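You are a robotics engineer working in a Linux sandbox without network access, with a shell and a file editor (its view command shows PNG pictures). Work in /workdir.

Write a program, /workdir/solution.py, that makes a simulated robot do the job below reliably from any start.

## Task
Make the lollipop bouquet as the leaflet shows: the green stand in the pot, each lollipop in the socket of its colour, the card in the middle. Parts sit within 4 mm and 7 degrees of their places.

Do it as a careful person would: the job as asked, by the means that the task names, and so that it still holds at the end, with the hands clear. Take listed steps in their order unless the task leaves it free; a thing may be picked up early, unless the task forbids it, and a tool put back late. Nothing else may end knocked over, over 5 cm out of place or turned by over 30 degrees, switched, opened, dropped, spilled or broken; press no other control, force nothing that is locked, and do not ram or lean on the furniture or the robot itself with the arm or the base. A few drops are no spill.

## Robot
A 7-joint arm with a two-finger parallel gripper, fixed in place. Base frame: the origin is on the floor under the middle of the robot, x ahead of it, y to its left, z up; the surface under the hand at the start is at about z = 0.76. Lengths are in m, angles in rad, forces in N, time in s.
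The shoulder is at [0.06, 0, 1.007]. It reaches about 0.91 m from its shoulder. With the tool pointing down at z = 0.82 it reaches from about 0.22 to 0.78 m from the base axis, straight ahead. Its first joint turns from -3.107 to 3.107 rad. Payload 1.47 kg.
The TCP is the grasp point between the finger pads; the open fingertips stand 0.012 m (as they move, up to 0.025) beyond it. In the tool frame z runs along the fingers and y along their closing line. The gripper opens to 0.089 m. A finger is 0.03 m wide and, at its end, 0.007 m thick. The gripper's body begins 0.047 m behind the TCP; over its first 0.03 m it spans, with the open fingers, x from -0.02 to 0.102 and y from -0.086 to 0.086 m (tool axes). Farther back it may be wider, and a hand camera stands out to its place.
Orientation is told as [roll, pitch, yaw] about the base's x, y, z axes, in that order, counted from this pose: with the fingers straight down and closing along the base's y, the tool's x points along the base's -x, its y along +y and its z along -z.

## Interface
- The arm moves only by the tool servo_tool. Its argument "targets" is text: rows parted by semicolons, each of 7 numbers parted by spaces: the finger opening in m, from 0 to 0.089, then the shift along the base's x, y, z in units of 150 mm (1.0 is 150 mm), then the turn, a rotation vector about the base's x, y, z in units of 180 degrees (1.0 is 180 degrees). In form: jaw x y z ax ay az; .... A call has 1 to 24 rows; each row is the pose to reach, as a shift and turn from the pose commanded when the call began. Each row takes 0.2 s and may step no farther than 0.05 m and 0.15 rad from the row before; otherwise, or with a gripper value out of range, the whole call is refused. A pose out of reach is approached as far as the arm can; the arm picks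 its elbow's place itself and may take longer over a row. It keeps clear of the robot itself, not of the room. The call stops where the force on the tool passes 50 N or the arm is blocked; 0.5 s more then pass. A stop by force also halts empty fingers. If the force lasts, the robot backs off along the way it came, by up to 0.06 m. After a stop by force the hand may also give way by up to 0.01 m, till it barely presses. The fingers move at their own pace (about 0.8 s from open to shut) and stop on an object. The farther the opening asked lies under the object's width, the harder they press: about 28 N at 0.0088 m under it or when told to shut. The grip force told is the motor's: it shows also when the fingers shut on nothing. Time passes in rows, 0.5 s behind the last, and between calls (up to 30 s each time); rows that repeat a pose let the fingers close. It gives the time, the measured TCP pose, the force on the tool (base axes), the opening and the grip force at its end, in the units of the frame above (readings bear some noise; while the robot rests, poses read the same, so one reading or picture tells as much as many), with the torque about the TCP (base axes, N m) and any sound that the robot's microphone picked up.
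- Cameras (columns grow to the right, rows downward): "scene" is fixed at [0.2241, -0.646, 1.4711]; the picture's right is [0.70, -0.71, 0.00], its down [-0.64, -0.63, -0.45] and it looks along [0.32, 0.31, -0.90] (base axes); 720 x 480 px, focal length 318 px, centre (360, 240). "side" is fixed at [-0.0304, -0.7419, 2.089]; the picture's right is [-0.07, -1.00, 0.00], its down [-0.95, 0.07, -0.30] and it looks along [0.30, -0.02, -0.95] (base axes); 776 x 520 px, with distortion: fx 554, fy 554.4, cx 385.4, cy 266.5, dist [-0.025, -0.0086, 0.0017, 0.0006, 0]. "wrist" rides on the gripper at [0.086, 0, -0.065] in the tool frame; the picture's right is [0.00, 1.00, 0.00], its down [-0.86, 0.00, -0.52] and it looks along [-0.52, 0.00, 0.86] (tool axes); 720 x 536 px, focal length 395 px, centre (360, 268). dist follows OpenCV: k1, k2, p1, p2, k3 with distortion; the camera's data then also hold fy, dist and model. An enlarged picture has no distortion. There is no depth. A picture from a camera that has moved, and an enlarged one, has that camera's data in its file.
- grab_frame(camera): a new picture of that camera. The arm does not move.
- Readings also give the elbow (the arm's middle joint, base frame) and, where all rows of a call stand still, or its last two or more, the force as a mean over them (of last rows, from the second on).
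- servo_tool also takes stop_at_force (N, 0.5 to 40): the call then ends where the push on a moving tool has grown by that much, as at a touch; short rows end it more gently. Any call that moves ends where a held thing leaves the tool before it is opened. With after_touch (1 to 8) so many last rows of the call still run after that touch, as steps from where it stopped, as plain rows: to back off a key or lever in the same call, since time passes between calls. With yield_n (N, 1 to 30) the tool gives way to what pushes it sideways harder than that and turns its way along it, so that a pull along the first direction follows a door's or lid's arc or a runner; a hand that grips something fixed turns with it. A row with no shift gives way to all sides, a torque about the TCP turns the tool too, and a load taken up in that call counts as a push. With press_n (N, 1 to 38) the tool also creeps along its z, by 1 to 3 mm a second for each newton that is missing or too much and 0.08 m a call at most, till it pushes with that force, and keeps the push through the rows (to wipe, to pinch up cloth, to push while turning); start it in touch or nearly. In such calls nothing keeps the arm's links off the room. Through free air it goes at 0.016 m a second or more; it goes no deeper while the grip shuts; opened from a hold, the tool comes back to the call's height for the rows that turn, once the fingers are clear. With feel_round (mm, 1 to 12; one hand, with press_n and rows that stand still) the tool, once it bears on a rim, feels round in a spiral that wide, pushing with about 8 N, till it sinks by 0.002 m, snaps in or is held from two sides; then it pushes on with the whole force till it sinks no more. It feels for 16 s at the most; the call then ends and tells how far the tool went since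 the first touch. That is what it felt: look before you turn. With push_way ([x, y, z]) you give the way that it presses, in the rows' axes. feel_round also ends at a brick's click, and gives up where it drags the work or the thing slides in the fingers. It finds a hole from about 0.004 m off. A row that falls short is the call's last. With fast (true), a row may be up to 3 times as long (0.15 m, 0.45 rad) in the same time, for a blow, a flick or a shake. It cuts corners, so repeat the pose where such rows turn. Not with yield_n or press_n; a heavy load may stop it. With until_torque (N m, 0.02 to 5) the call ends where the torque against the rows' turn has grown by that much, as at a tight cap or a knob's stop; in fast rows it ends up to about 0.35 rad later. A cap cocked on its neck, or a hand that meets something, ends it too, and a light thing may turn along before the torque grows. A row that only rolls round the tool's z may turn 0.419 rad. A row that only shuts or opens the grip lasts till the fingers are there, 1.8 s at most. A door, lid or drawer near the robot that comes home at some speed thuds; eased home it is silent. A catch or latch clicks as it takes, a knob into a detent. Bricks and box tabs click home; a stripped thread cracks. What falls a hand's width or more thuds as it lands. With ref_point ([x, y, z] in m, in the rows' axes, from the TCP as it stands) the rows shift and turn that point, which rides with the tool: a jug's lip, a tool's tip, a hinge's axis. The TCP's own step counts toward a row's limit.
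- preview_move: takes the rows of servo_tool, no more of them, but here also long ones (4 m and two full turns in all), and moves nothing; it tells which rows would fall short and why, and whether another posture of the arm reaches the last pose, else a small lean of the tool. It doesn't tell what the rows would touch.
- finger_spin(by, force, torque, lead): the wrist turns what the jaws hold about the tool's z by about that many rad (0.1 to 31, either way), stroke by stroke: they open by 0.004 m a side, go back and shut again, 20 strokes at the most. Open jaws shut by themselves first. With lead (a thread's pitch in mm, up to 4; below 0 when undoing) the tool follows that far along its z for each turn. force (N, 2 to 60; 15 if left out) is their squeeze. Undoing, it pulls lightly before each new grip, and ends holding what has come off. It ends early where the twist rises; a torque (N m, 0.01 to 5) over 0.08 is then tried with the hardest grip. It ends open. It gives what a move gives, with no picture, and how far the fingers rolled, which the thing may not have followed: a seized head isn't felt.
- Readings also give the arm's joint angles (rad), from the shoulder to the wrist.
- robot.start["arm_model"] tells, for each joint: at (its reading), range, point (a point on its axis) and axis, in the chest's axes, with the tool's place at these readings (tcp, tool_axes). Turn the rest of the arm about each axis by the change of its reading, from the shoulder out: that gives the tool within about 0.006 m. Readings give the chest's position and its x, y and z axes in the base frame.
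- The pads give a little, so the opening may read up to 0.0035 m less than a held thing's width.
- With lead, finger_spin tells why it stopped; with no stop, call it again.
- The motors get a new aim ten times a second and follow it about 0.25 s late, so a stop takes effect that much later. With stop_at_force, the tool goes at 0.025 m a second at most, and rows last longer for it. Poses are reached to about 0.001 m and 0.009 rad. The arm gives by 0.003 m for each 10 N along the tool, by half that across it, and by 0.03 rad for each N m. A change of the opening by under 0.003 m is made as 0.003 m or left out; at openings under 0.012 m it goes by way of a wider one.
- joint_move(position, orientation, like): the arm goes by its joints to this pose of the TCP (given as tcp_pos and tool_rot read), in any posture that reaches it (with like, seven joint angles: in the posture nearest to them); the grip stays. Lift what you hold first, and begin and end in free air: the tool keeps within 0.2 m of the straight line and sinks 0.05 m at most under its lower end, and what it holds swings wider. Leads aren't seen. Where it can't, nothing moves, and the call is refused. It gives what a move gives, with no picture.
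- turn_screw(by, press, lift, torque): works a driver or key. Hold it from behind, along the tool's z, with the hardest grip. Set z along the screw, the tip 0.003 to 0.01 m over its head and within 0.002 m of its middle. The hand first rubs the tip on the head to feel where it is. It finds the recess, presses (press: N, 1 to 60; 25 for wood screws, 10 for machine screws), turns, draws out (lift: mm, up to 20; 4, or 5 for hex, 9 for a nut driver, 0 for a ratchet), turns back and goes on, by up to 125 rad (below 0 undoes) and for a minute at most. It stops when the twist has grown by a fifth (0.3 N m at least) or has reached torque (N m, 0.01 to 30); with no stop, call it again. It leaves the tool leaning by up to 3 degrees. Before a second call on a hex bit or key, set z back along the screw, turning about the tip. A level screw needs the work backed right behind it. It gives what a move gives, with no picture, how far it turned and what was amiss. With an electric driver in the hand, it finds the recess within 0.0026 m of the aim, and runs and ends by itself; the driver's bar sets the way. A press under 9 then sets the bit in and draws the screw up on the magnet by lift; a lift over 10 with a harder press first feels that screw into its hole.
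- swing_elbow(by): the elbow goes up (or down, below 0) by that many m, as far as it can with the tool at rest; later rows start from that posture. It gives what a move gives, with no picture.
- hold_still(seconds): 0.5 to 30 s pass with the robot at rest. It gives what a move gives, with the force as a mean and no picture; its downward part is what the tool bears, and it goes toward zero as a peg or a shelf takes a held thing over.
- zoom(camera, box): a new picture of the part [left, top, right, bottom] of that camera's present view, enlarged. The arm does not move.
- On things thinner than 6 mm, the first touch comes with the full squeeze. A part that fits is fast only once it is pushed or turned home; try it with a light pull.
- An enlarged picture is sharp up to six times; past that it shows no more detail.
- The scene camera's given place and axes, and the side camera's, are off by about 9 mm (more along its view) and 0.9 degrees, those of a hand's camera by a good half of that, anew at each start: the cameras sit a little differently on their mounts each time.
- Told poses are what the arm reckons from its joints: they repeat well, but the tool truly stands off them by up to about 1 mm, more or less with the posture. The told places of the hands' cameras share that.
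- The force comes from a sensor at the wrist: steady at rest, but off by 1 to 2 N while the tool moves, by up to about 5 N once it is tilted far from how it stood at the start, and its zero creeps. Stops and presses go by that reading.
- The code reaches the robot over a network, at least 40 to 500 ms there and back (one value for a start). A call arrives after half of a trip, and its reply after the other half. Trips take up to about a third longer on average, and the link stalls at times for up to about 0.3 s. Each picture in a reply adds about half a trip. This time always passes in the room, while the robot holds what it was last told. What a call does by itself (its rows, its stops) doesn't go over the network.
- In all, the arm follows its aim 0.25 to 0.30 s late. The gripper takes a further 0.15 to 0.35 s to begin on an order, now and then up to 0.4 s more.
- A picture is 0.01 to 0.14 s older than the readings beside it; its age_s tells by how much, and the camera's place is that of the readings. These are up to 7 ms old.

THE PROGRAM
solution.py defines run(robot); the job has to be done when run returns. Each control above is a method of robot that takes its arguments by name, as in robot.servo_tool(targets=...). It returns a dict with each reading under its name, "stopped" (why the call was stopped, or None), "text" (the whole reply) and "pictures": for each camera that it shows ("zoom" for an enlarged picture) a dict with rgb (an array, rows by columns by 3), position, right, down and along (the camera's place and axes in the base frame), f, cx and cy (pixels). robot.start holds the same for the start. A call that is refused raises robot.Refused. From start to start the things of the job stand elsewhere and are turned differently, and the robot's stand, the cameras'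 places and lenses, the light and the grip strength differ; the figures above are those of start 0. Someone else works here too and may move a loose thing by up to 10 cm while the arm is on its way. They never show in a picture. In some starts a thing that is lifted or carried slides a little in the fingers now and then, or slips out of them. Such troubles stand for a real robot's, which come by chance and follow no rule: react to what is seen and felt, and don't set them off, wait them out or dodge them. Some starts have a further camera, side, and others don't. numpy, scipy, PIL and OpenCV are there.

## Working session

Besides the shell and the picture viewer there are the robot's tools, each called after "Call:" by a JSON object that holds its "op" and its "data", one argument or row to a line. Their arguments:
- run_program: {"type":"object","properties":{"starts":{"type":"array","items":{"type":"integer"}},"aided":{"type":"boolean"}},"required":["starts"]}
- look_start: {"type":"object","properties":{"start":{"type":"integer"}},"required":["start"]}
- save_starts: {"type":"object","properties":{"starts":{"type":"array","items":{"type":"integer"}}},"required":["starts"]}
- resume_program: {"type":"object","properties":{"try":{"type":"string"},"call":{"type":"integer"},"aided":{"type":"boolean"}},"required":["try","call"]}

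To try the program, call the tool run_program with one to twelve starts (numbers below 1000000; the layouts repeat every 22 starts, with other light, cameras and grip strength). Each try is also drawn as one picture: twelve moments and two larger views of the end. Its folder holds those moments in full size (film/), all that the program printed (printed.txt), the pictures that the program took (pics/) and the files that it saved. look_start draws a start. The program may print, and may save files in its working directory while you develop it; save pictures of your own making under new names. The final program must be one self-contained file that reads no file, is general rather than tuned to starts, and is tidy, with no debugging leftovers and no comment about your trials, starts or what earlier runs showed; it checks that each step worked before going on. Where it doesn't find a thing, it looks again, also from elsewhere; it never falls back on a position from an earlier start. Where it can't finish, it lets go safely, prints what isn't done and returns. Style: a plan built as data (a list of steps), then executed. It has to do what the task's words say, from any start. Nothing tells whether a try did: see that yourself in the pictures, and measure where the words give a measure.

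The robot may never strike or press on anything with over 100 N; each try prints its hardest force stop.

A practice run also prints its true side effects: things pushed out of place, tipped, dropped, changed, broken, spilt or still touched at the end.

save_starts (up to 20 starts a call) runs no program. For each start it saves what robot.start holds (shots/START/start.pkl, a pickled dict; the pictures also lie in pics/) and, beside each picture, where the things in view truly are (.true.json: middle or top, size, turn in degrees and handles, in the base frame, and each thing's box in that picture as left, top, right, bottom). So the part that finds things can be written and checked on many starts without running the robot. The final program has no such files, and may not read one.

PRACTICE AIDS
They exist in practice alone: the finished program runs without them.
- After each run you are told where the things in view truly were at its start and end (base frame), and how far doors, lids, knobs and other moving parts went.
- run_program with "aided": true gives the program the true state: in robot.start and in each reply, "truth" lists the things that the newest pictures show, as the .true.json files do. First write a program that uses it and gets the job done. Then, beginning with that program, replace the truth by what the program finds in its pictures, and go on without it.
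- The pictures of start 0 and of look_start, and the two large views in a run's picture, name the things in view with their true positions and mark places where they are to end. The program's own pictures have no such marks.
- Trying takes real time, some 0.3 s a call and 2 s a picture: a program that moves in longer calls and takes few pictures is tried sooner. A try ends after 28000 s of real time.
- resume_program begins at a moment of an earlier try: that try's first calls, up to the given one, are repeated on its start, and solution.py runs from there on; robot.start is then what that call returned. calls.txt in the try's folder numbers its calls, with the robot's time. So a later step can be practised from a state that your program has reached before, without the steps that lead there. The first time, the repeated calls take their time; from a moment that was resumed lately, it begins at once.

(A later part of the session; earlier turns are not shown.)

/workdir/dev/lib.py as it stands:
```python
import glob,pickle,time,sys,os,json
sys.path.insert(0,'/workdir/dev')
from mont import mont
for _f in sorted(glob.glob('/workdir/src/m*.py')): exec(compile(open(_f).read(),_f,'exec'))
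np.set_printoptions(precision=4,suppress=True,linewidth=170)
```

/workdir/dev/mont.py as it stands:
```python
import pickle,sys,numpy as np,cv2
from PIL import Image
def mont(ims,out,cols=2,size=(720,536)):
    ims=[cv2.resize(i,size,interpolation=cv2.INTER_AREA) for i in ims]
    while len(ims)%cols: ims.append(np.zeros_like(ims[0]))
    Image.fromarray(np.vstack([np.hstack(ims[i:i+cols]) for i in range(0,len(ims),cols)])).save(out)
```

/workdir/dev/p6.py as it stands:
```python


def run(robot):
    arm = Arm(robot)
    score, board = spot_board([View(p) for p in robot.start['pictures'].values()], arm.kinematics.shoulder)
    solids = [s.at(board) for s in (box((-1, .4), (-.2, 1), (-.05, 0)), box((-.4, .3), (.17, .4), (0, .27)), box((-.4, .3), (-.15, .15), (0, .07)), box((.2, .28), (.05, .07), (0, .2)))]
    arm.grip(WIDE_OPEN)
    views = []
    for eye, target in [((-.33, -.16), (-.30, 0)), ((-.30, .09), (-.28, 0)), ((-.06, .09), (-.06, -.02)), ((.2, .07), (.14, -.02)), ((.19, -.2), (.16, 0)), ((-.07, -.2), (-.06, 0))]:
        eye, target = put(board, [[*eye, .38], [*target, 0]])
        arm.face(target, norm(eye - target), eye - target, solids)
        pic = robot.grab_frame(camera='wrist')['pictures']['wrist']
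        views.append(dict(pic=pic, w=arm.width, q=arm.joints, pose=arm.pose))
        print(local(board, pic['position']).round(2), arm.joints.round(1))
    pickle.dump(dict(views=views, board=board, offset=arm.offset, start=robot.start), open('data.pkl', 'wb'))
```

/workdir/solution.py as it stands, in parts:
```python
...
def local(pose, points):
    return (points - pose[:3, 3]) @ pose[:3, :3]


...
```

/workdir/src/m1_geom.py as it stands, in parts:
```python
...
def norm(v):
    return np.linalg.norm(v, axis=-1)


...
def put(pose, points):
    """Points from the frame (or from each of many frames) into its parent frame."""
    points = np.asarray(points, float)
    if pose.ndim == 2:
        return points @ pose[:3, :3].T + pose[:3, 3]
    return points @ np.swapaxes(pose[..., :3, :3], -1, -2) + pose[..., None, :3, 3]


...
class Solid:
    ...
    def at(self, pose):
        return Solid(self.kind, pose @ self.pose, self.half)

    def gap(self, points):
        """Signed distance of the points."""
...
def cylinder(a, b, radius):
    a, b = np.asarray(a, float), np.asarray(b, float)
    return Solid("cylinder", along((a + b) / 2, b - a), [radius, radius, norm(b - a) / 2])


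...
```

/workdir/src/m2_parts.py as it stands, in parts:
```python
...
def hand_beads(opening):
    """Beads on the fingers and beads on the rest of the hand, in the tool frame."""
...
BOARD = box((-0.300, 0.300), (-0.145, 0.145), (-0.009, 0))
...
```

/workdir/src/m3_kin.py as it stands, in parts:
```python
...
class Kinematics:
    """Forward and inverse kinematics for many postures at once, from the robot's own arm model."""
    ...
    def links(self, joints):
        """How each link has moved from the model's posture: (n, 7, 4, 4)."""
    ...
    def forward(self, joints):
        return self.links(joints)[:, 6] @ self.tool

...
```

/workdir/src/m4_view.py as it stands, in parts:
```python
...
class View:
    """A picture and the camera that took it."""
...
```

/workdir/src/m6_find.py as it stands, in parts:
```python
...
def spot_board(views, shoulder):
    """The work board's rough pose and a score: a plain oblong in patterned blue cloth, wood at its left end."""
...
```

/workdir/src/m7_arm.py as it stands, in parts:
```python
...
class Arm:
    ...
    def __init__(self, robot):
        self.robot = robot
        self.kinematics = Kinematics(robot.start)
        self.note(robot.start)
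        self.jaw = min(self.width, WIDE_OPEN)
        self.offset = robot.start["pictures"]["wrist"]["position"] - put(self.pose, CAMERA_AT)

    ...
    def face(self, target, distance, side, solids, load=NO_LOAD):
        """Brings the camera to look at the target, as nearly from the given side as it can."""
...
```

Call:
{"op": "run_program", "data": {
  "starts": [0,3],
  "aided": true
}}

```text
start 0: the program ran to its end; ended at 21 s after 16 calls; force stops 0; side effects: none; picture: runs/009_start0/film.png
truly, at the start (base frame, m): pink flower pot middle [0.416, -0.587, 0.802], turned -45.0 degrees; green stand middle [0.166, -0.605, 0.801], turned -89.0 degrees; red lollipop middle [0.333, -0.521, 0.778], turned -78.0 degrees; yellow lollipop middle [0.713, -0.273, 0.769], turned 78.0 degrees; blue lollipop middle [0.289, -0.457, 0.775], turned 57.0 degrees; orange lollipop middle [0.535, -0.2, 0.769], turned -118.0 degrees; purple lollipop middle [0.422, -0.38, 0.778], turned 168.0 degrees; round greeting card middle [0.273, -0.741, 0.867], turned -135.0 degrees; lollipop holder middle [0.534, -0.392, 0.784], turned -135.0 degrees; grey work board middle [0.4, -0.527, 0.764], turned -135.0 degrees
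truly, at the end (base frame, m): pink flower pot middle [0.416, -0.587, 0.802], turned -45.0 degrees; green stand middle [0.166, -0.605, 0.801], turned -89.0 degrees; red lollipop middle [0.333, -0.521, 0.778], turned -78.0 degrees; yellow lollipop middle [0.713, -0.273, 0.769], turned 78.0 degrees; blue lollipop middle [0.289, -0.457, 0.775], turned 57.0 degrees; orange lollipop middle [0.535, -0.2, 0.769], turned -118.0 degrees; purple lollipop middle [0.422, -0.38, 0.778], turned 168.0 degrees; round greeting card middle [0.273, -0.741, 0.867], turned -135.0 degrees; grey work board middle [0.4, -0.527, 0.764], turned -135.0 degrees; lollipop holder middle [0.534, -0.392, 0.784], turned -135.0 degrees
jump off by 0.02 
jump off by 0.01 
[-0.33 -0.16  0.38] [ 0.1 -0.4 -0.5  2.5 -1.4  0.4  1.1]
jump off by 0.02 
jump off by 0.01 
[-0.3   0.09  0.38] [-0.6  0.4 -0.   1.4  0.   1.1 -0. ]
jump off by 0.01 
[-0.06  0.09  0.38] [-0.9  0.3 -0.   1.4 -0.   1.1  0. ]
jump off by 0.0 
[0.2  0.07 0.38] [-1.3  0.5  0.   1.1  0.1  1.2 -0. ]
jump off by 0.04 
jump off by 0.04 
[ 0.19 -0.2   0.38] [-0.8 -0.4 -0.5  2.5  1.1  0.1 -1.1]
jump off by 0.09 
[-0.07 -0.2   0.38] [-1.7 -0.6  0.4  2.6  1.4  0.9 -2.1]

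start 3: the program ran to its end; ended at 23 s after 17 calls; force stops 0; side effects: none; picture: runs/009_start3/film.png
truly, at the start (base frame, m): pink flower pot middle [0.383, -0.535, 0.802], turned 58.0 degrees; green stand middle [0.156, -0.663, 0.801], turned -12.0 degrees; red lollipop middle [0.643, -0.425, 0.773], turned -7.0 degrees; yellow lollipop middle [0.622, -0.511, 0.78], turned 129.0 degrees; blue lollipop middle [0.587, -0.51, 0.777], turned 175.0 degrees; orange lollipop middle [0.357, -0.402, 0.777], turned -107.0 degrees; purple lollipop middle [0.465, -0.328, 0.778], turned -42.0 degrees; round greeting card middle [0.237, -0.776, 0.867], turned -135.0 degrees
truly, at the end (base frame, m): pink flower pot middle [0.383, -0.535, 0.802], turned 58.0 degrees; green stand middle [0.156, -0.663, 0.801], turned -12.0 degrees; red lollipop middle [0.643, -0.425, 0.773], turned -7.0 degrees; yellow lollipop middle [0.622, -0.511, 0.78], turned 129.0 degrees; blue lollipop middle [0.587, -0.51, 0.777], turned 175.0 degrees; orange lollipop middle [0.357, -0.402, 0.777], turned -107.0 degrees; purple lollipop middle [0.465, -0.328, 0.778], turned -42.0 degrees; round greeting card middle [0.237, -0.776, 0.867], turned -135.0 degrees; grey work board middle [0.364, -0.562, 0.764], turned -135.0 degrees; lollipop holder middle [0.499, -0.428, 0.784], turned -135.0 degrees
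jump off by 0.03 
jump off by 0.04 
jump off by 0.01 
[-0.33 -0.16  0.38] [-0.1 -0.5 -0.4  2.6 -1.4  0.3  1.1]
jump off by 0.01 
jump off by 0.01 
[-0.3   0.09  0.38] [-0.6  0.4 -0.   1.4 -0.   1.1  0. ]
jump off by 0.01 
[-0.06  0.09  0.38] [-0.9  0.4 -0.   1.4 -0.1  1.1  0.1]
jump off by 0.04 
[0.2  0.07 0.38] [-1.3  0.7 -0.   0.8  0.1  1.3 -0. ]
jump off by 0.02 
jump off by 0.05 
[ 0.19 -0.2   0.38] [-1.3 -0.2 -0.2  2.3  1.3  0.3 -1.2]
jump off by 0.03 
[-0.07 -0.2   0.38] [-0.7 -0.6 -0.5  2.6  0.9  0.5 -1.8]
```

```bash
cd /workdir; cat > /tmp/v.py <<'E'
import sys; sys.path.insert(0,'/workdir/dev')
from lib import *
d=pickle.load(open('/workdir/runs/009_start3/data.pkl','rb'))
mont([v['pic']['rgb'] for v in d['views']],'/workdir/pics/b.png',3,(600,446))
E
python /tmp/v.py
```

```text
(no output)
```

View /workdir/pics/b.png

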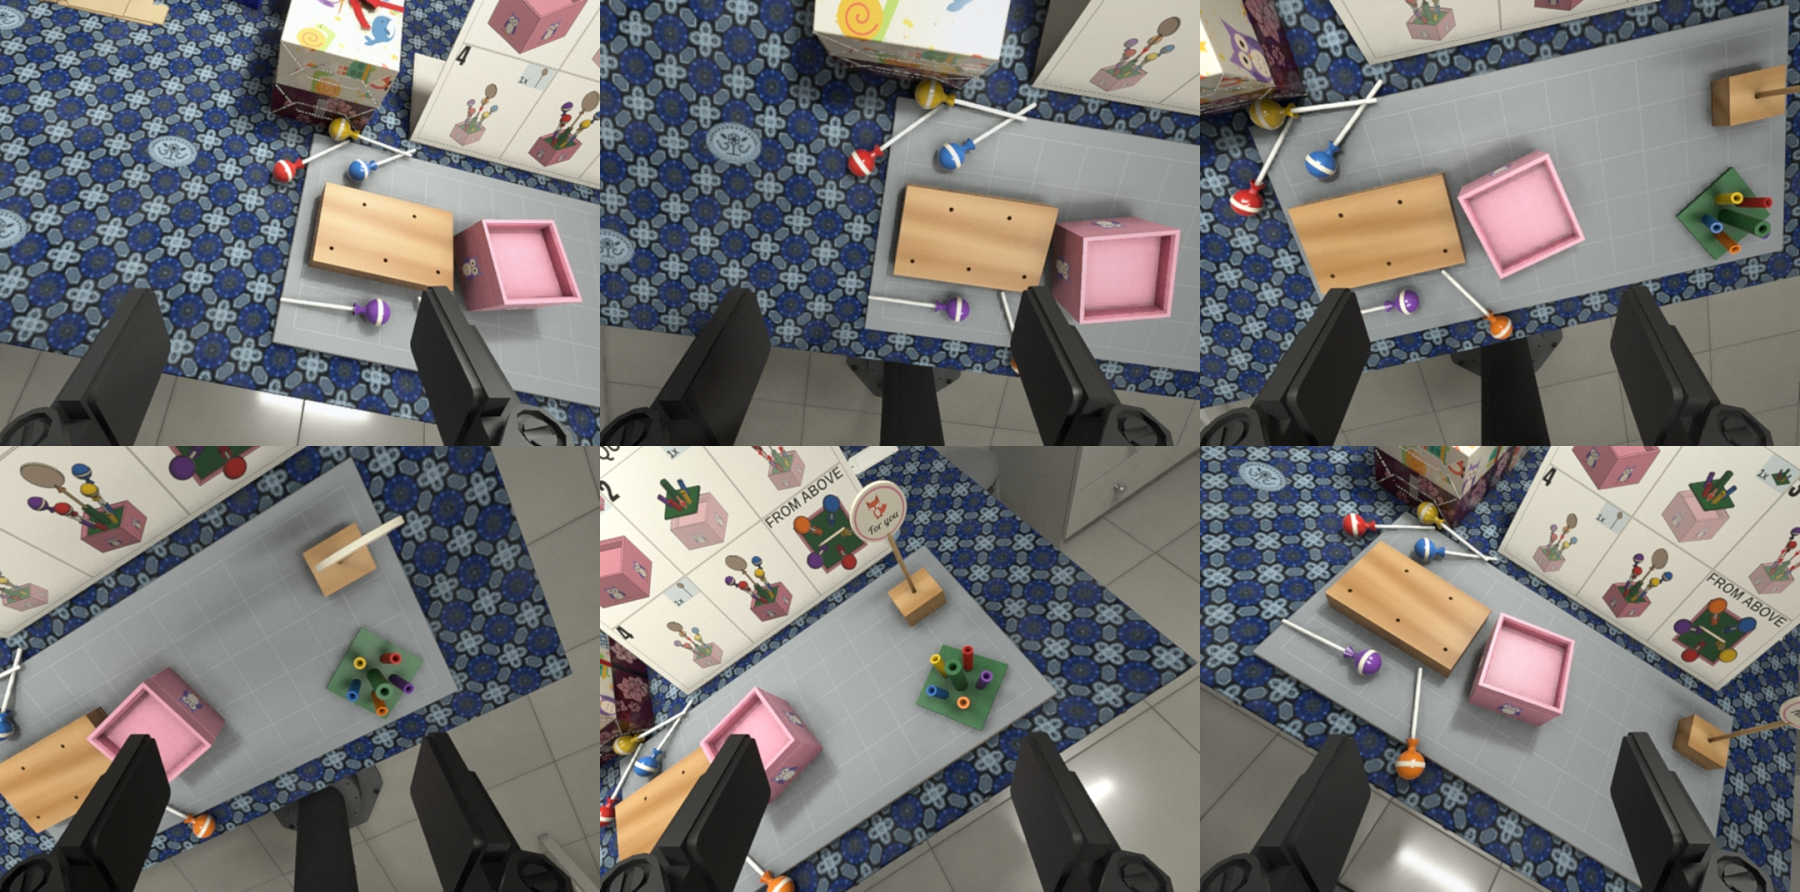

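```bash
cd /workdir; python - <<'E'
p='dev/p6.py'; s=open(p).read()
s=s.replace("[((-.33, -.16), (-.30, 0)), ((-.30, .09), (-.28, 0)), ((-.06, .09), (-.06, -.02)), ((.2, .07), (.14, -.02)), ((.19, -.2), (.16, 0)), ((-.07, -.2), (-.06, 0))]",
"[((-.36, -.14), (-.31, -.05)), ((-.30, .10), (-.28, -.05)), ((-.05, .10), (-.05, -.07)), ((.2, .07), (.15, -.07)), ((.18, -.18), (.17, -.04)), ((-.08, -.15), (-.08, -.05))]")
s=s.replace("        print(local(board, pic['position']).round(2), arm.joints.round(1))\n","")
open(p,'w').write(s)
E
cat > dev/devlog.py <<'E'


import pickle, time
def log(*a):
    with open('log.txt', 'a') as f: print(*a, file=f)
E
cat src/m*.py dev/devlog.py dev/p6.py > solution.py
```

```text
(no output)
```

Call:
{"op": "run_program", "data": {
  "starts": [0,1,2,3,4,5,6,7,8,9,10,11],
  "aided": true
}}

```text
start 0: the program ran to its end; ended at 22 s after 16 calls; force stops 0; side effects: none; picture: runs/010_start0/film.png
truly, at the start (base frame, m): pink flower pot middle [0.416, -0.587, 0.802], turned -45.0 degrees; green stand middle [0.166, -0.605, 0.801], turned -89.0 degrees; red lollipop middle [0.333, -0.521, 0.778], turned -78.0 degrees; yellow lollipop middle [0.713, -0.273, 0.769], turned 78.0 degrees; blue lollipop middle [0.289, -0.457, 0.775], turned 57.0 degrees; orange lollipop middle [0.535, -0.2, 0.769], turned -118.0 degrees; purple lollipop middle [0.422, -0.38, 0.778], turned 168.0 degrees; round greeting card middle [0.273, -0.741, 0.867], turned -135.0 degrees; lollipop holder middle [0.534, -0.392, 0.784], turned -135.0 degrees; grey work board middle [0.4, -0.527, 0.764], turned -135.0 degrees
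truly, at the end (base frame, m): pink flower pot middle [0.416, -0.587, 0.802], turned -45.0 degrees; green stand middle [0.166, -0.605, 0.801], turned -89.0 degrees; red lollipop middle [0.333, -0.521, 0.778], turned -78.0 degrees; yellow lollipop middle [0.713, -0.273, 0.769], turned 78.0 degrees; blue lollipop middle [0.289, -0.457, 0.775], turned 57.0 degrees; orange lollipop middle [0.535, -0.2, 0.769], turned -118.0 degrees; purple lollipop middle [0.422, -0.38, 0.778], turned 168.0 degrees; round greeting card middle [0.273, -0.741, 0.867], turned -135.0 degrees; grey work board middle [0.4, -0.527, 0.764], turned -135.0 degrees; lollipop holder middle [0.534, -0.392, 0.784], turned -135.0 degrees

start 1: the program ran to its end; ended at 19 s after 15 calls; force stops 0; side effects: none; picture: runs/010_start1/film.png
truly, at the start (base frame, m): pink flower pot middle [0.362, -0.569, 0.802], turned 127.0 degrees; green stand middle [0.141, -0.674, 0.801], turned 106.0 degrees; red lollipop middle [0.522, -0.28, 0.774], turned 148.0 degrees; yellow lollipop middle [0.254, -0.529, 0.777], turned 31.0 degrees; blue lollipop middle [0.426, -0.47, 0.778], turned 41.0 degrees; orange lollipop middle [0.296, -0.468, 0.777], turned -147.0 degrees; purple lollipop middle [0.628, -0.407, 0.774], turned -45.0 degrees; round greeting card middle [0.247, -0.768, 0.867], turned -135.0 degrees
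truly, at the end (base frame, m): pink flower pot middle [0.362, -0.569, 0.802], turned 127.0 degrees; green stand middle [0.141, -0.674, 0.801], turned 106.0 degrees; red lollipop middle [0.522, -0.28, 0.774], turned 148.0 degrees; yellow lollipop middle [0.254, -0.529, 0.777], turned 31.0 degrees; blue lollipop middle [0.426, -0.47, 0.778], turned 41.0 degrees; orange lollipop middle [0.296, -0.468, 0.777], turned -147.0 degrees; purple lollipop middle [0.628, -0.407, 0.774], turned -45.0 degrees; round greeting card middle [0.247, -0.768, 0.867], turned -135.0 degrees; lollipop holder middle [0.507, -0.419, 0.784], turned -135.0 degrees; grey work board middle [0.373, -0.554, 0.764], turned -135.0 degrees

start 2: the program ran to its end; ended at 18 s after 16 calls; force stops 0; side effects: none; picture: runs/010_start2/film.png
truly, at the start (base frame, m): pink flower pot middle [0.354, -0.529, 0.802], turned -32.0 degrees; green stand middle [0.203, -0.564, 0.801], turned -173.0 degrees; red lollipop middle [0.678, -0.328, 0.769], turned -134.0 degrees; yellow lollipop middle [0.376, -0.373, 0.778], turned -66.0 degrees; blue lollipop middle [0.47, -0.546, 0.778], turned -59.0 degrees; orange lollipop middle [0.643, -0.41, 0.778], turned 103.0 degrees; purple lollipop middle [0.48, -0.318, 0.778], turned -78.0 degrees; round greeting card middle [0.273, -0.741, 0.867], turned -135.0 degrees; grey work board middle [0.4, -0.527, 0.764], turned -135.0 degrees; lollipop holder middle [0.534, -0.392, 0.784], turned -135.0 degrees
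truly, at the end (base frame, m): pink flower pot middle [0.354, -0.529, 0.802], turned -32.0 degrees; green stand middle [0.203, -0.564, 0.801], turned -173.0 degrees; red lollipop middle [0.678, -0.328, 0.769], turned -134.0 degrees; yellow lollipop middle [0.376, -0.373, 0.778], turned -66.0 degrees; blue lollipop middle [0.47, -0.546, 0.778], turned -59.0 degrees; orange lollipop middle [0.643, -0.41, 0.778], turned 103.0 degrees; purple lollipop middle [0.48, -0.318, 0.778], turned -78.0 degrees; round greeting card middle [0.273, -0.741, 0.867], turned -135.0 degrees; lollipop holder middle [0.534, -0.392, 0.784], turned -135.0 degrees; grey work board middle [0.4, -0.527, 0.764], turned -135.0 degrees

start 3: the program ran to its end; ended at 20 s after 16 calls; force stops 0; side effects: none; picture: runs/010_start3/film.png
truly, at the start (base frame, m): pink flower pot middle [0.383, -0.535, 0.802], turned 58.0 degrees; green stand middle [0.156, -0.663, 0.801], turned -12.0 degrees; red lollipop middle [0.643, -0.425, 0.773], turned -7.0 degrees; yellow lollipop middle [0.622, -0.511, 0.78], turned 129.0 degrees; blue lollipop middle [0.587, -0.51, 0.777], turned 175.0 degrees; orange lollipop middle [0.357, -0.402, 0.777], turned -107.0 degrees; purple lollipop middle [0.465, -0.328, 0.778], turned -42.0 degrees; round greeting card middle [0.237, -0.776, 0.867], turned -135.0 degrees
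truly, at the end (base frame, m): pink flower pot middle [0.383, -0.535, 0.802], turned 58.0 degrees; green stand middle [0.156, -0.663, 0.801], turned -12.0 degrees; red lollipop middle [0.643, -0.425, 0.773], turned -7.0 degrees; yellow lollipop middle [0.622, -0.511, 0.78], turned 129.0 degrees; blue lollipop middle [0.587, -0.51, 0.777], turned 175.0 degrees; orange lollipop middle [0.357, -0.402, 0.777], turned -107.0 degrees; purple lollipop middle [0.465, -0.328, 0.778], turned -42.0 degrees; round greeting card middle [0.237, -0.776, 0.867], turned -135.0 degrees; lollipop holder middle [0.499, -0.428, 0.784], turned -135.0 degrees; grey work board middle [0.364, -0.562, 0.764], turned -135.0 degrees

start 4: the program ran to its end; ended at 23 s after 16 calls; force stops 0; side effects: none; picture: runs/010_start4/film.png
truly, at the start (base frame, m): pink flower pot middle [0.417, -0.488, 0.802], turned -68.0 degrees; green stand middle [0.245, -0.683, 0.801], turned 101.0 degrees; red lollipop middle [0.691, -0.213, 0.769], turned -173.0 degrees; yellow lollipop middle [0.597, -0.277, 0.777], turned -61.0 degrees; blue lollipop middle [0.382, -0.591, 0.778], turned -126.0 degrees; orange lollipop middle [0.519, -0.288, 0.773], turned -172.0 degrees; purple lollipop middle [0.518, -0.544, 0.778], turned 163.0 degrees; round greeting card middle [0.344, -0.741, 0.867], turned -135.0 degrees
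truly, at the end (base frame, m): pink flower pot middle [0.417, -0.488, 0.802], turned -68.0 degrees; green stand middle [0.245, -0.683, 0.801], turned 101.0 degrees; red lollipop middle [0.691, -0.213, 0.769], turned -173.0 degrees; yellow lollipop middle [0.597, -0.277, 0.777], turned -61.0 degrees; blue lollipop middle [0.382, -0.591, 0.778], turned -126.0 degrees; orange lollipop middle [0.519, -0.288, 0.773], turned -172.0 degrees; purple lollipop middle [0.518, -0.544, 0.778], turned 163.0 degrees; round greeting card middle [0.344, -0.741, 0.867], turned -135.0 degrees; lollipop holder middle [0.605, -0.392, 0.784], turned -135.0 degrees; grey work board middle [0.47, -0.527, 0.764], turned -135.0 degrees

start 5: the program ran to its end; ended at 20 s after 16 calls; force stops 0; side effects: none; picture: runs/010_start5/film.png
truly, at the start (base frame, m): pink flower pot middle [0.254, -0.576, 0.802], turned 73.0 degrees; green stand middle [0.098, -0.707, 0.801], turned 161.0 degrees; red lollipop middle [0.532, -0.408, 0.778], turned -141.0 degrees; yellow lollipop middle [0.424, -0.35, 0.778], turned 111.0 degrees; blue lollipop middle [0.589, -0.496, 0.777], turned 137.0 degrees; orange lollipop middle [0.356, -0.503, 0.778], turned -126.0 degrees; purple lollipop middle [0.541, -0.519, 0.778], turned 153.0 degrees; round greeting card middle [0.196, -0.819, 0.867], turned -135.0 degrees; grey work board middle [0.322, -0.605, 0.764], turned -135.0 degrees; lollipop holder middle [0.456, -0.47, 0.784], turned -135.0 degrees
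truly, at the end (base frame, m): pink flower pot middle [0.254, -0.576, 0.802], turned 73.0 degrees; green stand middle [0.098, -0.707, 0.801], turned 161.0 degrees; red lollipop middle [0.532, -0.408, 0.778], turned -141.0 degrees; yellow lollipop middle [0.424, -0.35, 0.778], turned 111.0 degrees; blue lollipop middle [0.589, -0.496, 0.777], turned 137.0 degrees; orange lollipop middle [0.356, -0.503, 0.778], turned -126.0 degrees; purple lollipop middle [0.541, -0.519, 0.778], turned 153.0 degrees; round greeting card middle [0.196, -0.819, 0.867], turned -135.0 degrees; lollipop holder middle [0.456, -0.47, 0.784], turned -135.0 degrees; grey work board middle [0.322, -0.605, 0.764], turned -135.0 degrees

start 6: the program ran to its end; ended at 19 s after 16 calls; force stops 0; side effects: none; picture: runs/010_start6/film.png
truly, at the start (base frame, m): pink flower pot middle [0.425, -0.485, 0.802], turned 132.0 degrees; green stand middle [0.214, -0.607, 0.801], turned -8.0 degrees; red lollipop middle [0.328, -0.382, 0.773], turned 57.0 degrees; yellow lollipop middle [0.75, -0.311, 0.769], turned 39.0 degrees; blue lollipop middle [0.49, -0.3, 0.778], turned 142.0 degrees; orange lollipop middle [0.352, -0.547, 0.778], turned -157.0 degrees; purple lollipop middle [0.296, -0.498, 0.778], turned 4.0 degrees; round greeting card middle [0.291, -0.724, 0.867], turned -133.0 degrees; grey work board middle [0.41, -0.505, 0.764], turned -133.0 degrees; lollipop holder middle [0.54, -0.366, 0.784], turned -133.0 degrees; card holder middle [0.29, -0.722, 0.784], turned -133.0 degrees
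truly, at the end (base frame, m): pink flower pot middle [0.425, -0.485, 0.802], turned 132.0 degrees; green stand middle [0.214, -0.607, 0.801], turned -8.0 degrees; red lollipop middle [0.328, -0.382, 0.773], turned 57.0 degrees; yellow lollipop middle [0.75, -0.311, 0.769], turned 39.0 degrees; blue lollipop middle [0.49, -0.3, 0.778], turned 142.0 degrees; orange lollipop middle [0.352, -0.547, 0.778], turned -157.0 degrees; purple lollipop middle [0.296, -0.498, 0.778], turned 4.0 degrees; round greeting card middle [0.291, -0.724, 0.867], turned -133.0 degrees; lollipop holder middle [0.54, -0.366, 0.784], turned -133.0 degrees; grey work board middle [0.41, -0.505, 0.764], turned -133.0 degrees

start 7: the program ran to its end; ended at 18 s after 15 calls; force stops 0; side effects: none; picture: runs/010_start7/film.png
truly, at the start (base frame, m): pink flower pot middle [0.239, -0.686, 0.802], turned 87.0 degrees; green stand middle [0.112, -0.574, 0.801], turned 11.0 degrees; red lollipop middle [0.264, -0.564, 0.778], turned 116.0 degrees; yellow lollipop middle [0.309, -0.347, 0.773], turned 89.0 degrees; blue lollipop middle [0.538, -0.499, 0.775], turned -129.0 degrees; orange lollipop middle [0.33, -0.456, 0.778], turned -176.0 degrees; purple lollipop middle [0.306, -0.278, 0.764], turned -79.0 degrees; round greeting card middle [0.167, -0.776, 0.867], turned -135.0 degrees
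truly, at the end (base frame, m): pink flower pot middle [0.239, -0.686, 0.802], turned 87.0 degrees; green stand middle [0.112, -0.574, 0.801], turned 11.0 degrees; red lollipop middle [0.264, -0.564, 0.778], turned 116.0 degrees; yellow lollipop middle [0.309, -0.347, 0.773], turned 89.0 degrees; blue lollipop middle [0.538, -0.499, 0.775], turned -129.0 degrees; orange lollipop middle [0.33, -0.456, 0.778], turned -176.0 degrees; purple lollipop middle [0.306, -0.278, 0.764], turned -79.0 degrees; round greeting card middle [0.167, -0.776, 0.867], turned -135.0 degrees; lollipop holder middle [0.428, -0.428, 0.784], turned -135.0 degrees; grey work board middle [0.294, -0.562, 0.764], turned -135.0 degrees

start 8: the program ran to its end; ended at 16 s after 13 calls; force stops 0; side effects: none; picture: runs/010_start8/film.png
truly, at the start (base frame, m): pink flower pot middle [0.4, -0.503, 0.802], turned -68.0 degrees; green stand middle [0.202, -0.583, 0.801], turned -6.0 degrees; red lollipop middle [0.661, -0.328, 0.774], turned 4.0 degrees; yellow lollipop middle [0.62, -0.273, 0.769], turned -148.0 degrees; blue lollipop middle [0.353, -0.599, 0.778], turned -137.0 degrees; orange lollipop middle [0.325, -0.366, 0.777], turned -111.0 degrees; purple lollipop middle [0.595, -0.413, 0.778], turned -26.0 degrees; round greeting card middle [0.237, -0.706, 0.867], turned -135.0 degrees; card holder middle [0.237, -0.704, 0.784], turned -135.0 degrees; grey work board middle [0.364, -0.491, 0.764], turned -135.0 degrees
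truly, at the end (base frame, m): pink flower pot middle [0.4, -0.503, 0.802], turned -68.0 degrees; green stand middle [0.202, -0.583, 0.801], turned -6.0 degrees; red lollipop middle [0.661, -0.328, 0.774], turned 4.0 degrees; yellow lollipop middle [0.62, -0.273, 0.769], turned -148.0 degrees; blue lollipop middle [0.353, -0.599, 0.778], turned -137.0 degrees; orange lollipop middle [0.325, -0.366, 0.777], turned -111.0 degrees; purple lollipop middle [0.595, -0.413, 0.778], turned -26.0 degrees; round greeting card middle [0.237, -0.706, 0.867], turned -135.0 degrees; lollipop holder middle [0.499, -0.357, 0.784], turned -135.0 degrees; grey work board middle [0.364, -0.491, 0.764], turned -135.0 degrees

start 9: the program crashed; ended at 24 s after 19 calls; force stops 0; side effects: none; picture: runs/010_start9/film.png
truly, at the start (base frame, m): pink flower pot middle [0.496, 0.197, 0.802], turned 146.0 degrees; green stand middle [0.656, 0.112, 0.801], turned -33.0 degrees; red lollipop middle [0.396, 0.121, 0.774], turned 70.0 degrees; yellow lollipop middle [0.378, 0.222, 0.788], turned -131.0 degrees; blue lollipop middle [0.526, 0.431, 0.794], turned 15.0 degrees; orange lollipop middle [0.331, 0.237, 0.778], turned 52.0 degrees; purple lollipop middle [0.338, 0.499, 0.769], turned -28.0 degrees; round greeting card middle [0.741, 0.061, 0.867], turned -45.0 degrees; lollipop holder middle [0.392, 0.322, 0.784], turned -45.0 degrees; grey work board middle [0.527, 0.187, 0.764], turned -45.0 degrees
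truly, at the end (base frame, m): pink flower pot middle [0.496, 0.197, 0.802], turned 146.0 degrees; green stand middle [0.656, 0.112, 0.801], turned -33.0 degrees; red lollipop middle [0.396, 0.121, 0.774], turned 70.0 degrees; yellow lollipop middle [0.378, 0.222, 0.788], turned -131.0 degrees; blue lollipop middle [0.526, 0.431, 0.794], turned 15.0 degrees; orange lollipop middle [0.331, 0.237, 0.778], turned 52.0 degrees; purple lollipop middle [0.338, 0.499, 0.769], turned -28.0 degrees; round greeting card middle [0.741, 0.061, 0.867], turned -45.0 degrees; grey work board middle [0.527, 0.187, 0.764], turned -45.0 degrees; card holder middle [0.739, 0.06, 0.784], turned -45.0 degrees; lollipop holder middle [0.392, 0.322, 0.784], turned -45.0 degrees
er()
           ~~~~~~~~~~~~^^
Refused: it found no way there; nothing moved

During handling of the above exception, another exception occurred:

Traceback (most recent call last):
  File "solution.py", line 536, in jump
    reply = self.robot.joint_move(position=pose[:3, 3].tolist(), orientation=rpy.tolist(),
Refused: it found no way there; nothing moved

During handling of the above exception, another exception occurred:

Traceback (most recent call last):
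  File "solution.py", line 536, in jump
    reply = self.robot.joint_move(position=pose[:3, 3].tolist(), orientation=rpy.tolist(),
Refused: it found no way there; nothing moved

The above exception was the direct cause of the following exception:

Traceback (most recent call last):
  File "solution.py", line 585, in run
    arm.face(target, norm(eye - target), eye - target, solids)
    ~~~~~~~~^^^^^^^^^^^^^^^^^^^^^^^^^^^^^^^^^^^^^^^^^^^^^^^^^^
  File "solution.py", line 568, in face
    return self.travel(joints[good.argmax()], solids, load)
           ~~~~~~~~~~~^^^^^^^^^^^^^^^^^^^^^^^^^^^^^^^^^^^^^
  File "solution.py", line 552, in travel
    self.jump(self.kinematics.forward(stop)[0], stop)
    ~~~~~~~~~^^^^^^^^^^^^^^^^^^^^^^^^^^^^^^^^^^^^^^^^
  File "solution.py", line 543, in jump
    self.jump(self.kinematics.forward(middle)[0], middle, halvings - 1)
    ~~~~~~~~~^^^^^^^^^^^^^^^^^^^^^^^^^^^^^^^^^^^^^^^^^^^^^^^^^^^^^^^^^^
  File "solution.py", line 544, in jump
    return self.jump(pose, posture, halvings - 1)
           ~~~~~~~~~^^^^^^^^^^^^^^^^^^^^^^^^^^^^^
  File "solution.py", line 541, in jump
    raise Trouble("the robot refuses the move") from refusal
<run_path>.Trouble: the robot refuses the move

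start 10: the program ran to its end; ended at 18 s after 16 calls; force stops 0; side effects: none; picture: runs/010_start10/film.png
truly, at the start (base frame, m): pink flower pot middle [0.34, -0.641, 0.802], turned -35.0 degrees; green stand middle [0.35, -0.442, 0.801], turned -47.0 degrees; red lollipop middle [0.617, -0.421, 0.778], turned 145.0 degrees; yellow lollipop middle [0.31, -0.514, 0.781], turned -7.0 degrees; blue lollipop middle [0.515, -0.283, 0.778], turned -99.0 degrees; orange lollipop middle [0.416, -0.334, 0.775], turned 21.0 degrees; purple lollipop middle [0.435, -0.577, 0.778], turned -140.0 degrees; round greeting card middle [0.273, -0.741, 0.867], turned -135.0 degrees; lollipop holder middle [0.534, -0.392, 0.784], turned -135.0 degrees; grey work board middle [0.4, -0.527, 0.764], turned -135.0 degrees
truly, at the end (base frame, m): pink flower pot middle [0.34, -0.641, 0.802], turned -35.0 degrees; green stand middle [0.35, -0.442, 0.801], turned -47.0 degrees; red lollipop middle [0.617, -0.421, 0.778], turned 145.0 degrees; yellow lollipop middle [0.31, -0.514, 0.781], turned -7.0 degrees; blue lollipop middle [0.515, -0.283, 0.778], turned -99.0 degrees; orange lollipop middle [0.416, -0.334, 0.775], turned 21.0 degrees; purple lollipop middle [0.435, -0.577, 0.778], turned -140.0 degrees; round greeting card middle [0.273, -0.741, 0.867], turned -135.0 degrees; lollipop holder middle [0.534, -0.392, 0.784], turned -135.0 degrees; grey work board middle [0.4, -0.527, 0.764], turned -135.0 degrees

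start 11: the program ran to its end; ended at 21 s after 16 calls; force stops 0; side effects: none; picture: runs/010_start11/film.png
truly, at the start (base frame, m): pink flower pot middle [0.368, -0.486, 0.802], turned 133.0 degrees; green stand middle [0.219, -0.65, 0.801], turned -118.0 degrees; red lollipop middle [0.62, -0.413, 0.795], turned -94.0 degrees; yellow lollipop middle [0.51, -0.454, 0.778], turned -100.0 degrees; blue lollipop middle [0.426, -0.405, 0.778], turned 78.0 degrees; orange lollipop middle [0.273, -0.535, 0.778], turned -162.0 degrees; purple lollipop middle [0.501, -0.235, 0.773], turned -95.0 degrees; round greeting card middle [0.308, -0.705, 0.867], turned -135.0 degrees; grey work board middle [0.435, -0.491, 0.764], turned -135.0 degrees; card holder middle [0.308, -0.704, 0.784], turned -135.0 degrees
truly, at the end (base frame, m): pink flower pot middle [0.368, -0.486, 0.802], turned 133.0 degrees; green stand middle [0.219, -0.65, 0.801], turned -118.0 degrees; red lollipop middle [0.62, -0.413, 0.795], turned -94.0 degrees; yellow lollipop middle [0.51, -0.454, 0.778], turned -100.0 degrees; blue lollipop middle [0.426, -0.405, 0.778], turned 78.0 degrees; orange lollipop middle [0.273, -0.535, 0.778], turned -162.0 degrees; purple lollipop middle [0.501, -0.235, 0.773], turned -95.0 degrees; round greeting card middle [0.308, -0.705, 0.867], turned -135.0 degrees; lollipop holder middle [0.569, -0.357, 0.784], turned -135.0 degrees; grey work board middle [0.435, -0.491, 0.764], turned -135.0 degrees
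```

```bash
cd /workdir; cat runs/010_start9/log.txt; cat runs/010_start9/calls.txt | cut -c1-260 | tail -7; cat runs/010_start*/log.txt | grep -v "by 0.0" | head -20; python - <<'E'
import pickle,numpy as np
d=pickle.load(open('/workdir/shots/9/start.pkl','rb'))
print({k:np.round(v,3).tolist() for k,v in d['arm_model'].items() if k!='note' and not isinstance(v,str)})
E
```

```text
jump off by 0.02 
jump off by 0.04 
jump off by 0.04 
jump off by 0.05 
jump off by 0.03 
jump off by 0.01 
jump off by 0.15 [ 0.15  0.   -0.15 -0.    0.    0.   -0.  ]
jump off by 0.01 
jump off by 0.05 
refused it found no way there; nothing moved
refused it found no way there; nothing moved
jump off by 0.03 
refused it found no way there; nothing moved
10 16.9 s joint_move
11 17.1 s grab_frame
12 18.9 s joint_move
13 19.2 s grab_frame
14 21.8 s joint_move
15 22.0 s grab_frame
16 23.9 s joint_move
jump off by 0.15 [ 0.15  0.   -0.15 -0.    0.    0.   -0.  ]
refused it found no way there; nothing moved
refused it found no way there; nothing moved
refused it found no way there; nothing movedTraceback (most recent call last):
  File "<stdin>", line 3, in <module>
    return _wrapfunc(a, 'round', decimals=decimals, out=out)
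    return _wrapit(obj, method, *args, **kwds)
    result = getattr(arr, method)(*args, **kwds)
numpy._core._exceptions._UFuncOutputCastingError: Cannot cast ufunc 'multiply' output from dtype('float64') to dtype('bool') with casting rule 'same_kind'
```

View /workdir/runs/010_start9/film.png

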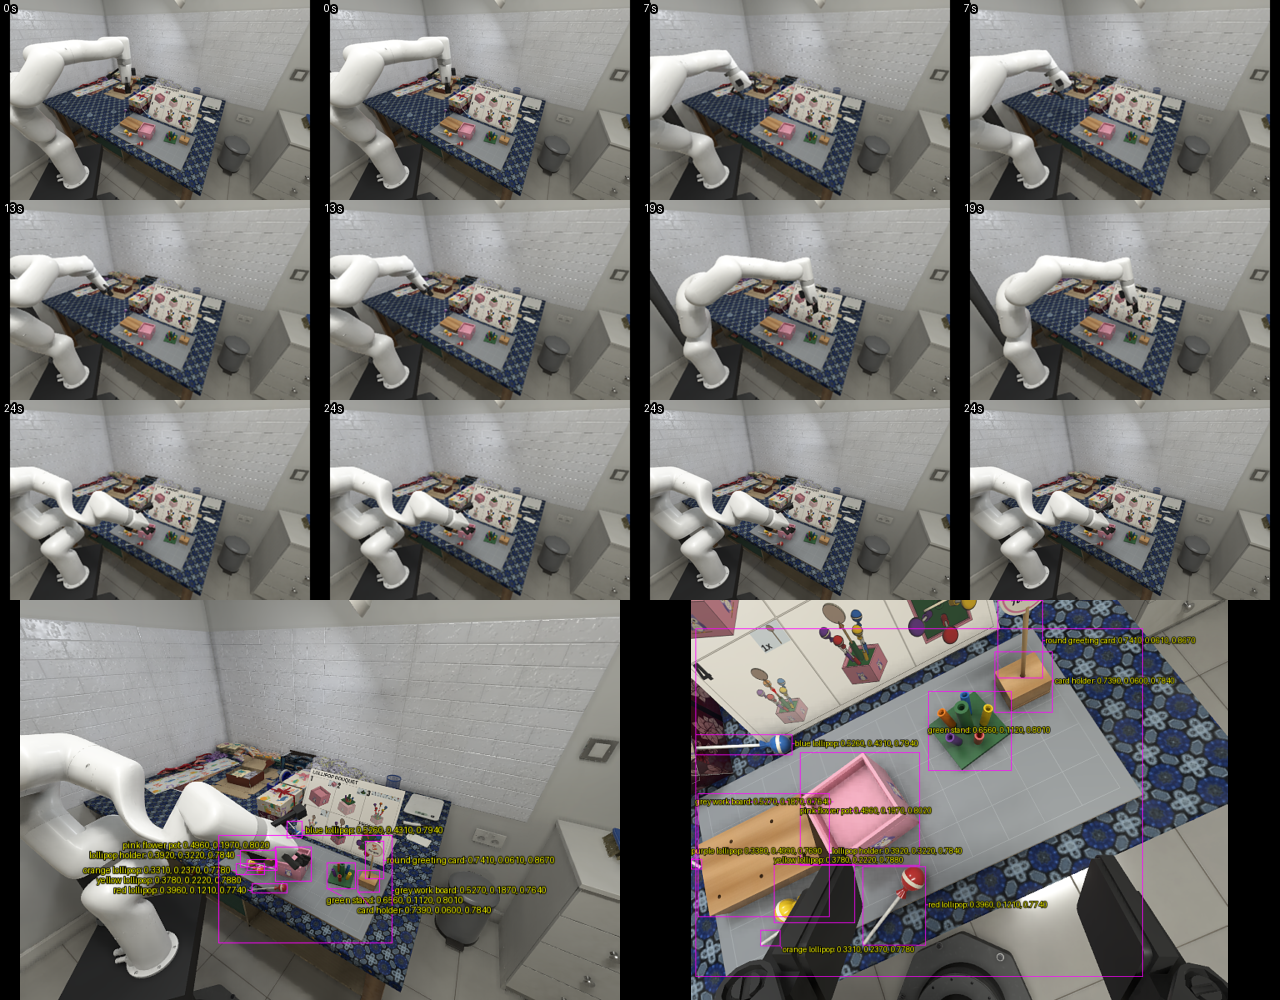

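```bash
cd /workdir; cat > /tmp/v.py <<'E'
import sys; sys.path.insert(0,'/workdir/dev')
from lib import *
d=pickle.load(open('/workdir/shots/9/start.pkl','rb')); K=Kinematics(d)
print(K.points,K.axes,K.zero,K.tool,sep='\n')
def own(q):
    M=K.links(q)[0]; el=put(M[2],K.points[3]); 
    col=cylinder(K.shoulder-.3*Z,K.shoulder,1e-4); up=cylinder(K.shoulder,el,1e-4)
    out=[]
    for link,b in K.limbs:
        P=put(M[link],b[:,:3]); out+= [col.gap(P).min(),up.gap(P).min()]
    P=put(K.forward(q)[0],hand_beads(.0885)[1][:,:3]); out+=[col.gap(P).min(),up.gap(P).min()]
    return np.round(out,3)
sc,board=spot_board([View(p) for p in d['pictures'].values()],K.shoulder)
class A(Arm):
    def travel(s,q,*a): print(q.round(2),own(q))
class R: start=d
a=A(R)
for eye,t in [((-.36, -.14), (-.31, -.05)),((.18, -.18), (.17, -.04)), ((-.08, -.15), (-.08, -.05))]:
    eye,t=put(board,[[*eye,.38],[*t,0]]); a.face(t,norm(eye-t),eye-t,[BOARD.at(board)])
print()
for s in (0,6,7,8):
    for v in pickle.load(open(f'/workdir/runs/010_start{s}/data.pkl','rb'))['views']:
        if v['q'][3]>2.4: print(v['q'].round(2),own(v['q']))
E
python /tmp/v.py
```

```text
[[ 0.0602 -0.0002  1.007 ]
 [ 0.0602 -0.0002  1.007 ]
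 [ 0.021  -0.0389  1.2948]
 [ 0.0629 -0.0088  1.3045]
 [ 0.3386  0.1881  1.397 ]
 [ 0.3386  0.1881  1.397 ]
 [ 0.4002  0.2327  1.3   ]]
[[ 0.      0.      1.    ]
 [-0.7028  0.7113  0.    ]
 [-0.1337 -0.1321  0.9822]
 [-0.5874  0.8088  0.0288]
 [ 0.8091  0.586   0.044 ]
 [-0.5866  0.8099 -0.0002]
 [ 0.0005  0.0002 -1.    ]]
[ 0.7795 -0.189  -0.1539  1.7136 -0.029   1.6143 -2.5147]
[[-1.      0.0001  0.0005  0.4003]
 [ 0.0001  1.      0.0002  0.2327]
 [-0.0005  0.0002 -1.      1.1502]
 [ 0.      0.      0.      1.    ]]
[ 1.4  -0.64  0.27  2.58 -0.72  1.05  1.57] [0.277 0.077 0.281 0.27  0.34  0.34  0.264 0.264]
[-0.62 -0.6   0.39  2.58  1.14  0.66 -0.98] [0.277 0.077 0.27  0.26  0.35  0.341 0.33  0.329]
[-0.74 -0.86  0.42  2.64  1.12  1.52 -1.91] [0.266 0.077 0.255 0.249 0.308 0.308 0.234 0.234]

[-0.55 -0.35  0.22  2.45 -0.5   0.38  0.48] [0.306 0.077 0.325 0.301 0.409 0.375 0.392 0.385]
[-0.98 -0.34 -0.38  2.5   0.61  0.15 -0.6 ] [0.294 0.077 0.306 0.288 0.388 0.355 0.388 0.383]
[-1.17 -0.57  0.26  2.67  0.78  0.3  -0.63] [0.259 0.077 0.255 0.249 0.339 0.328 0.33  0.33 ]
[-0.47 -0.33  0.18  2.43 -0.54  0.38  0.51] [0.308 0.077 0.328 0.303 0.413 0.376 0.396 0.388]
[-0.91 -0.36 -0.39  2.52  0.56  0.13 -0.55] [0.29  0.077 0.303 0.286 0.385 0.353 0.385 0.381]
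[-1.16 -0.58  0.3   2.67  0.81  0.31 -0.65] [0.259 0.077 0.254 0.248 0.338 0.327 0.329 0.329]
[-0.13 -0.64 -0.31  2.63 -0.91  0.56  0.77] [0.267 0.077 0.261 0.254 0.346 0.337 0.323 0.323]
[-1.44 -0.63  0.26  2.66  0.85  0.44 -0.71] [0.259 0.077 0.253 0.247 0.338 0.329 0.321 0.321]
[-0.51 -0.49  0.25  2.55 -0.4   0.41  0.42] [0.284 0.077 0.3   0.284 0.383 0.362 0.36  0.358]
[-1.78 -0.49  0.33  2.56  1.13  0.41 -0.96] [0.281 0.077 0.276 0.265 0.354 0.339 0.347 0.346]
[-0.75 -0.66 -0.34  2.63  0.51  0.61 -1.31] [0.267 0.077 0.273 0.264 0.355 0.348 0.297 0.297]
```

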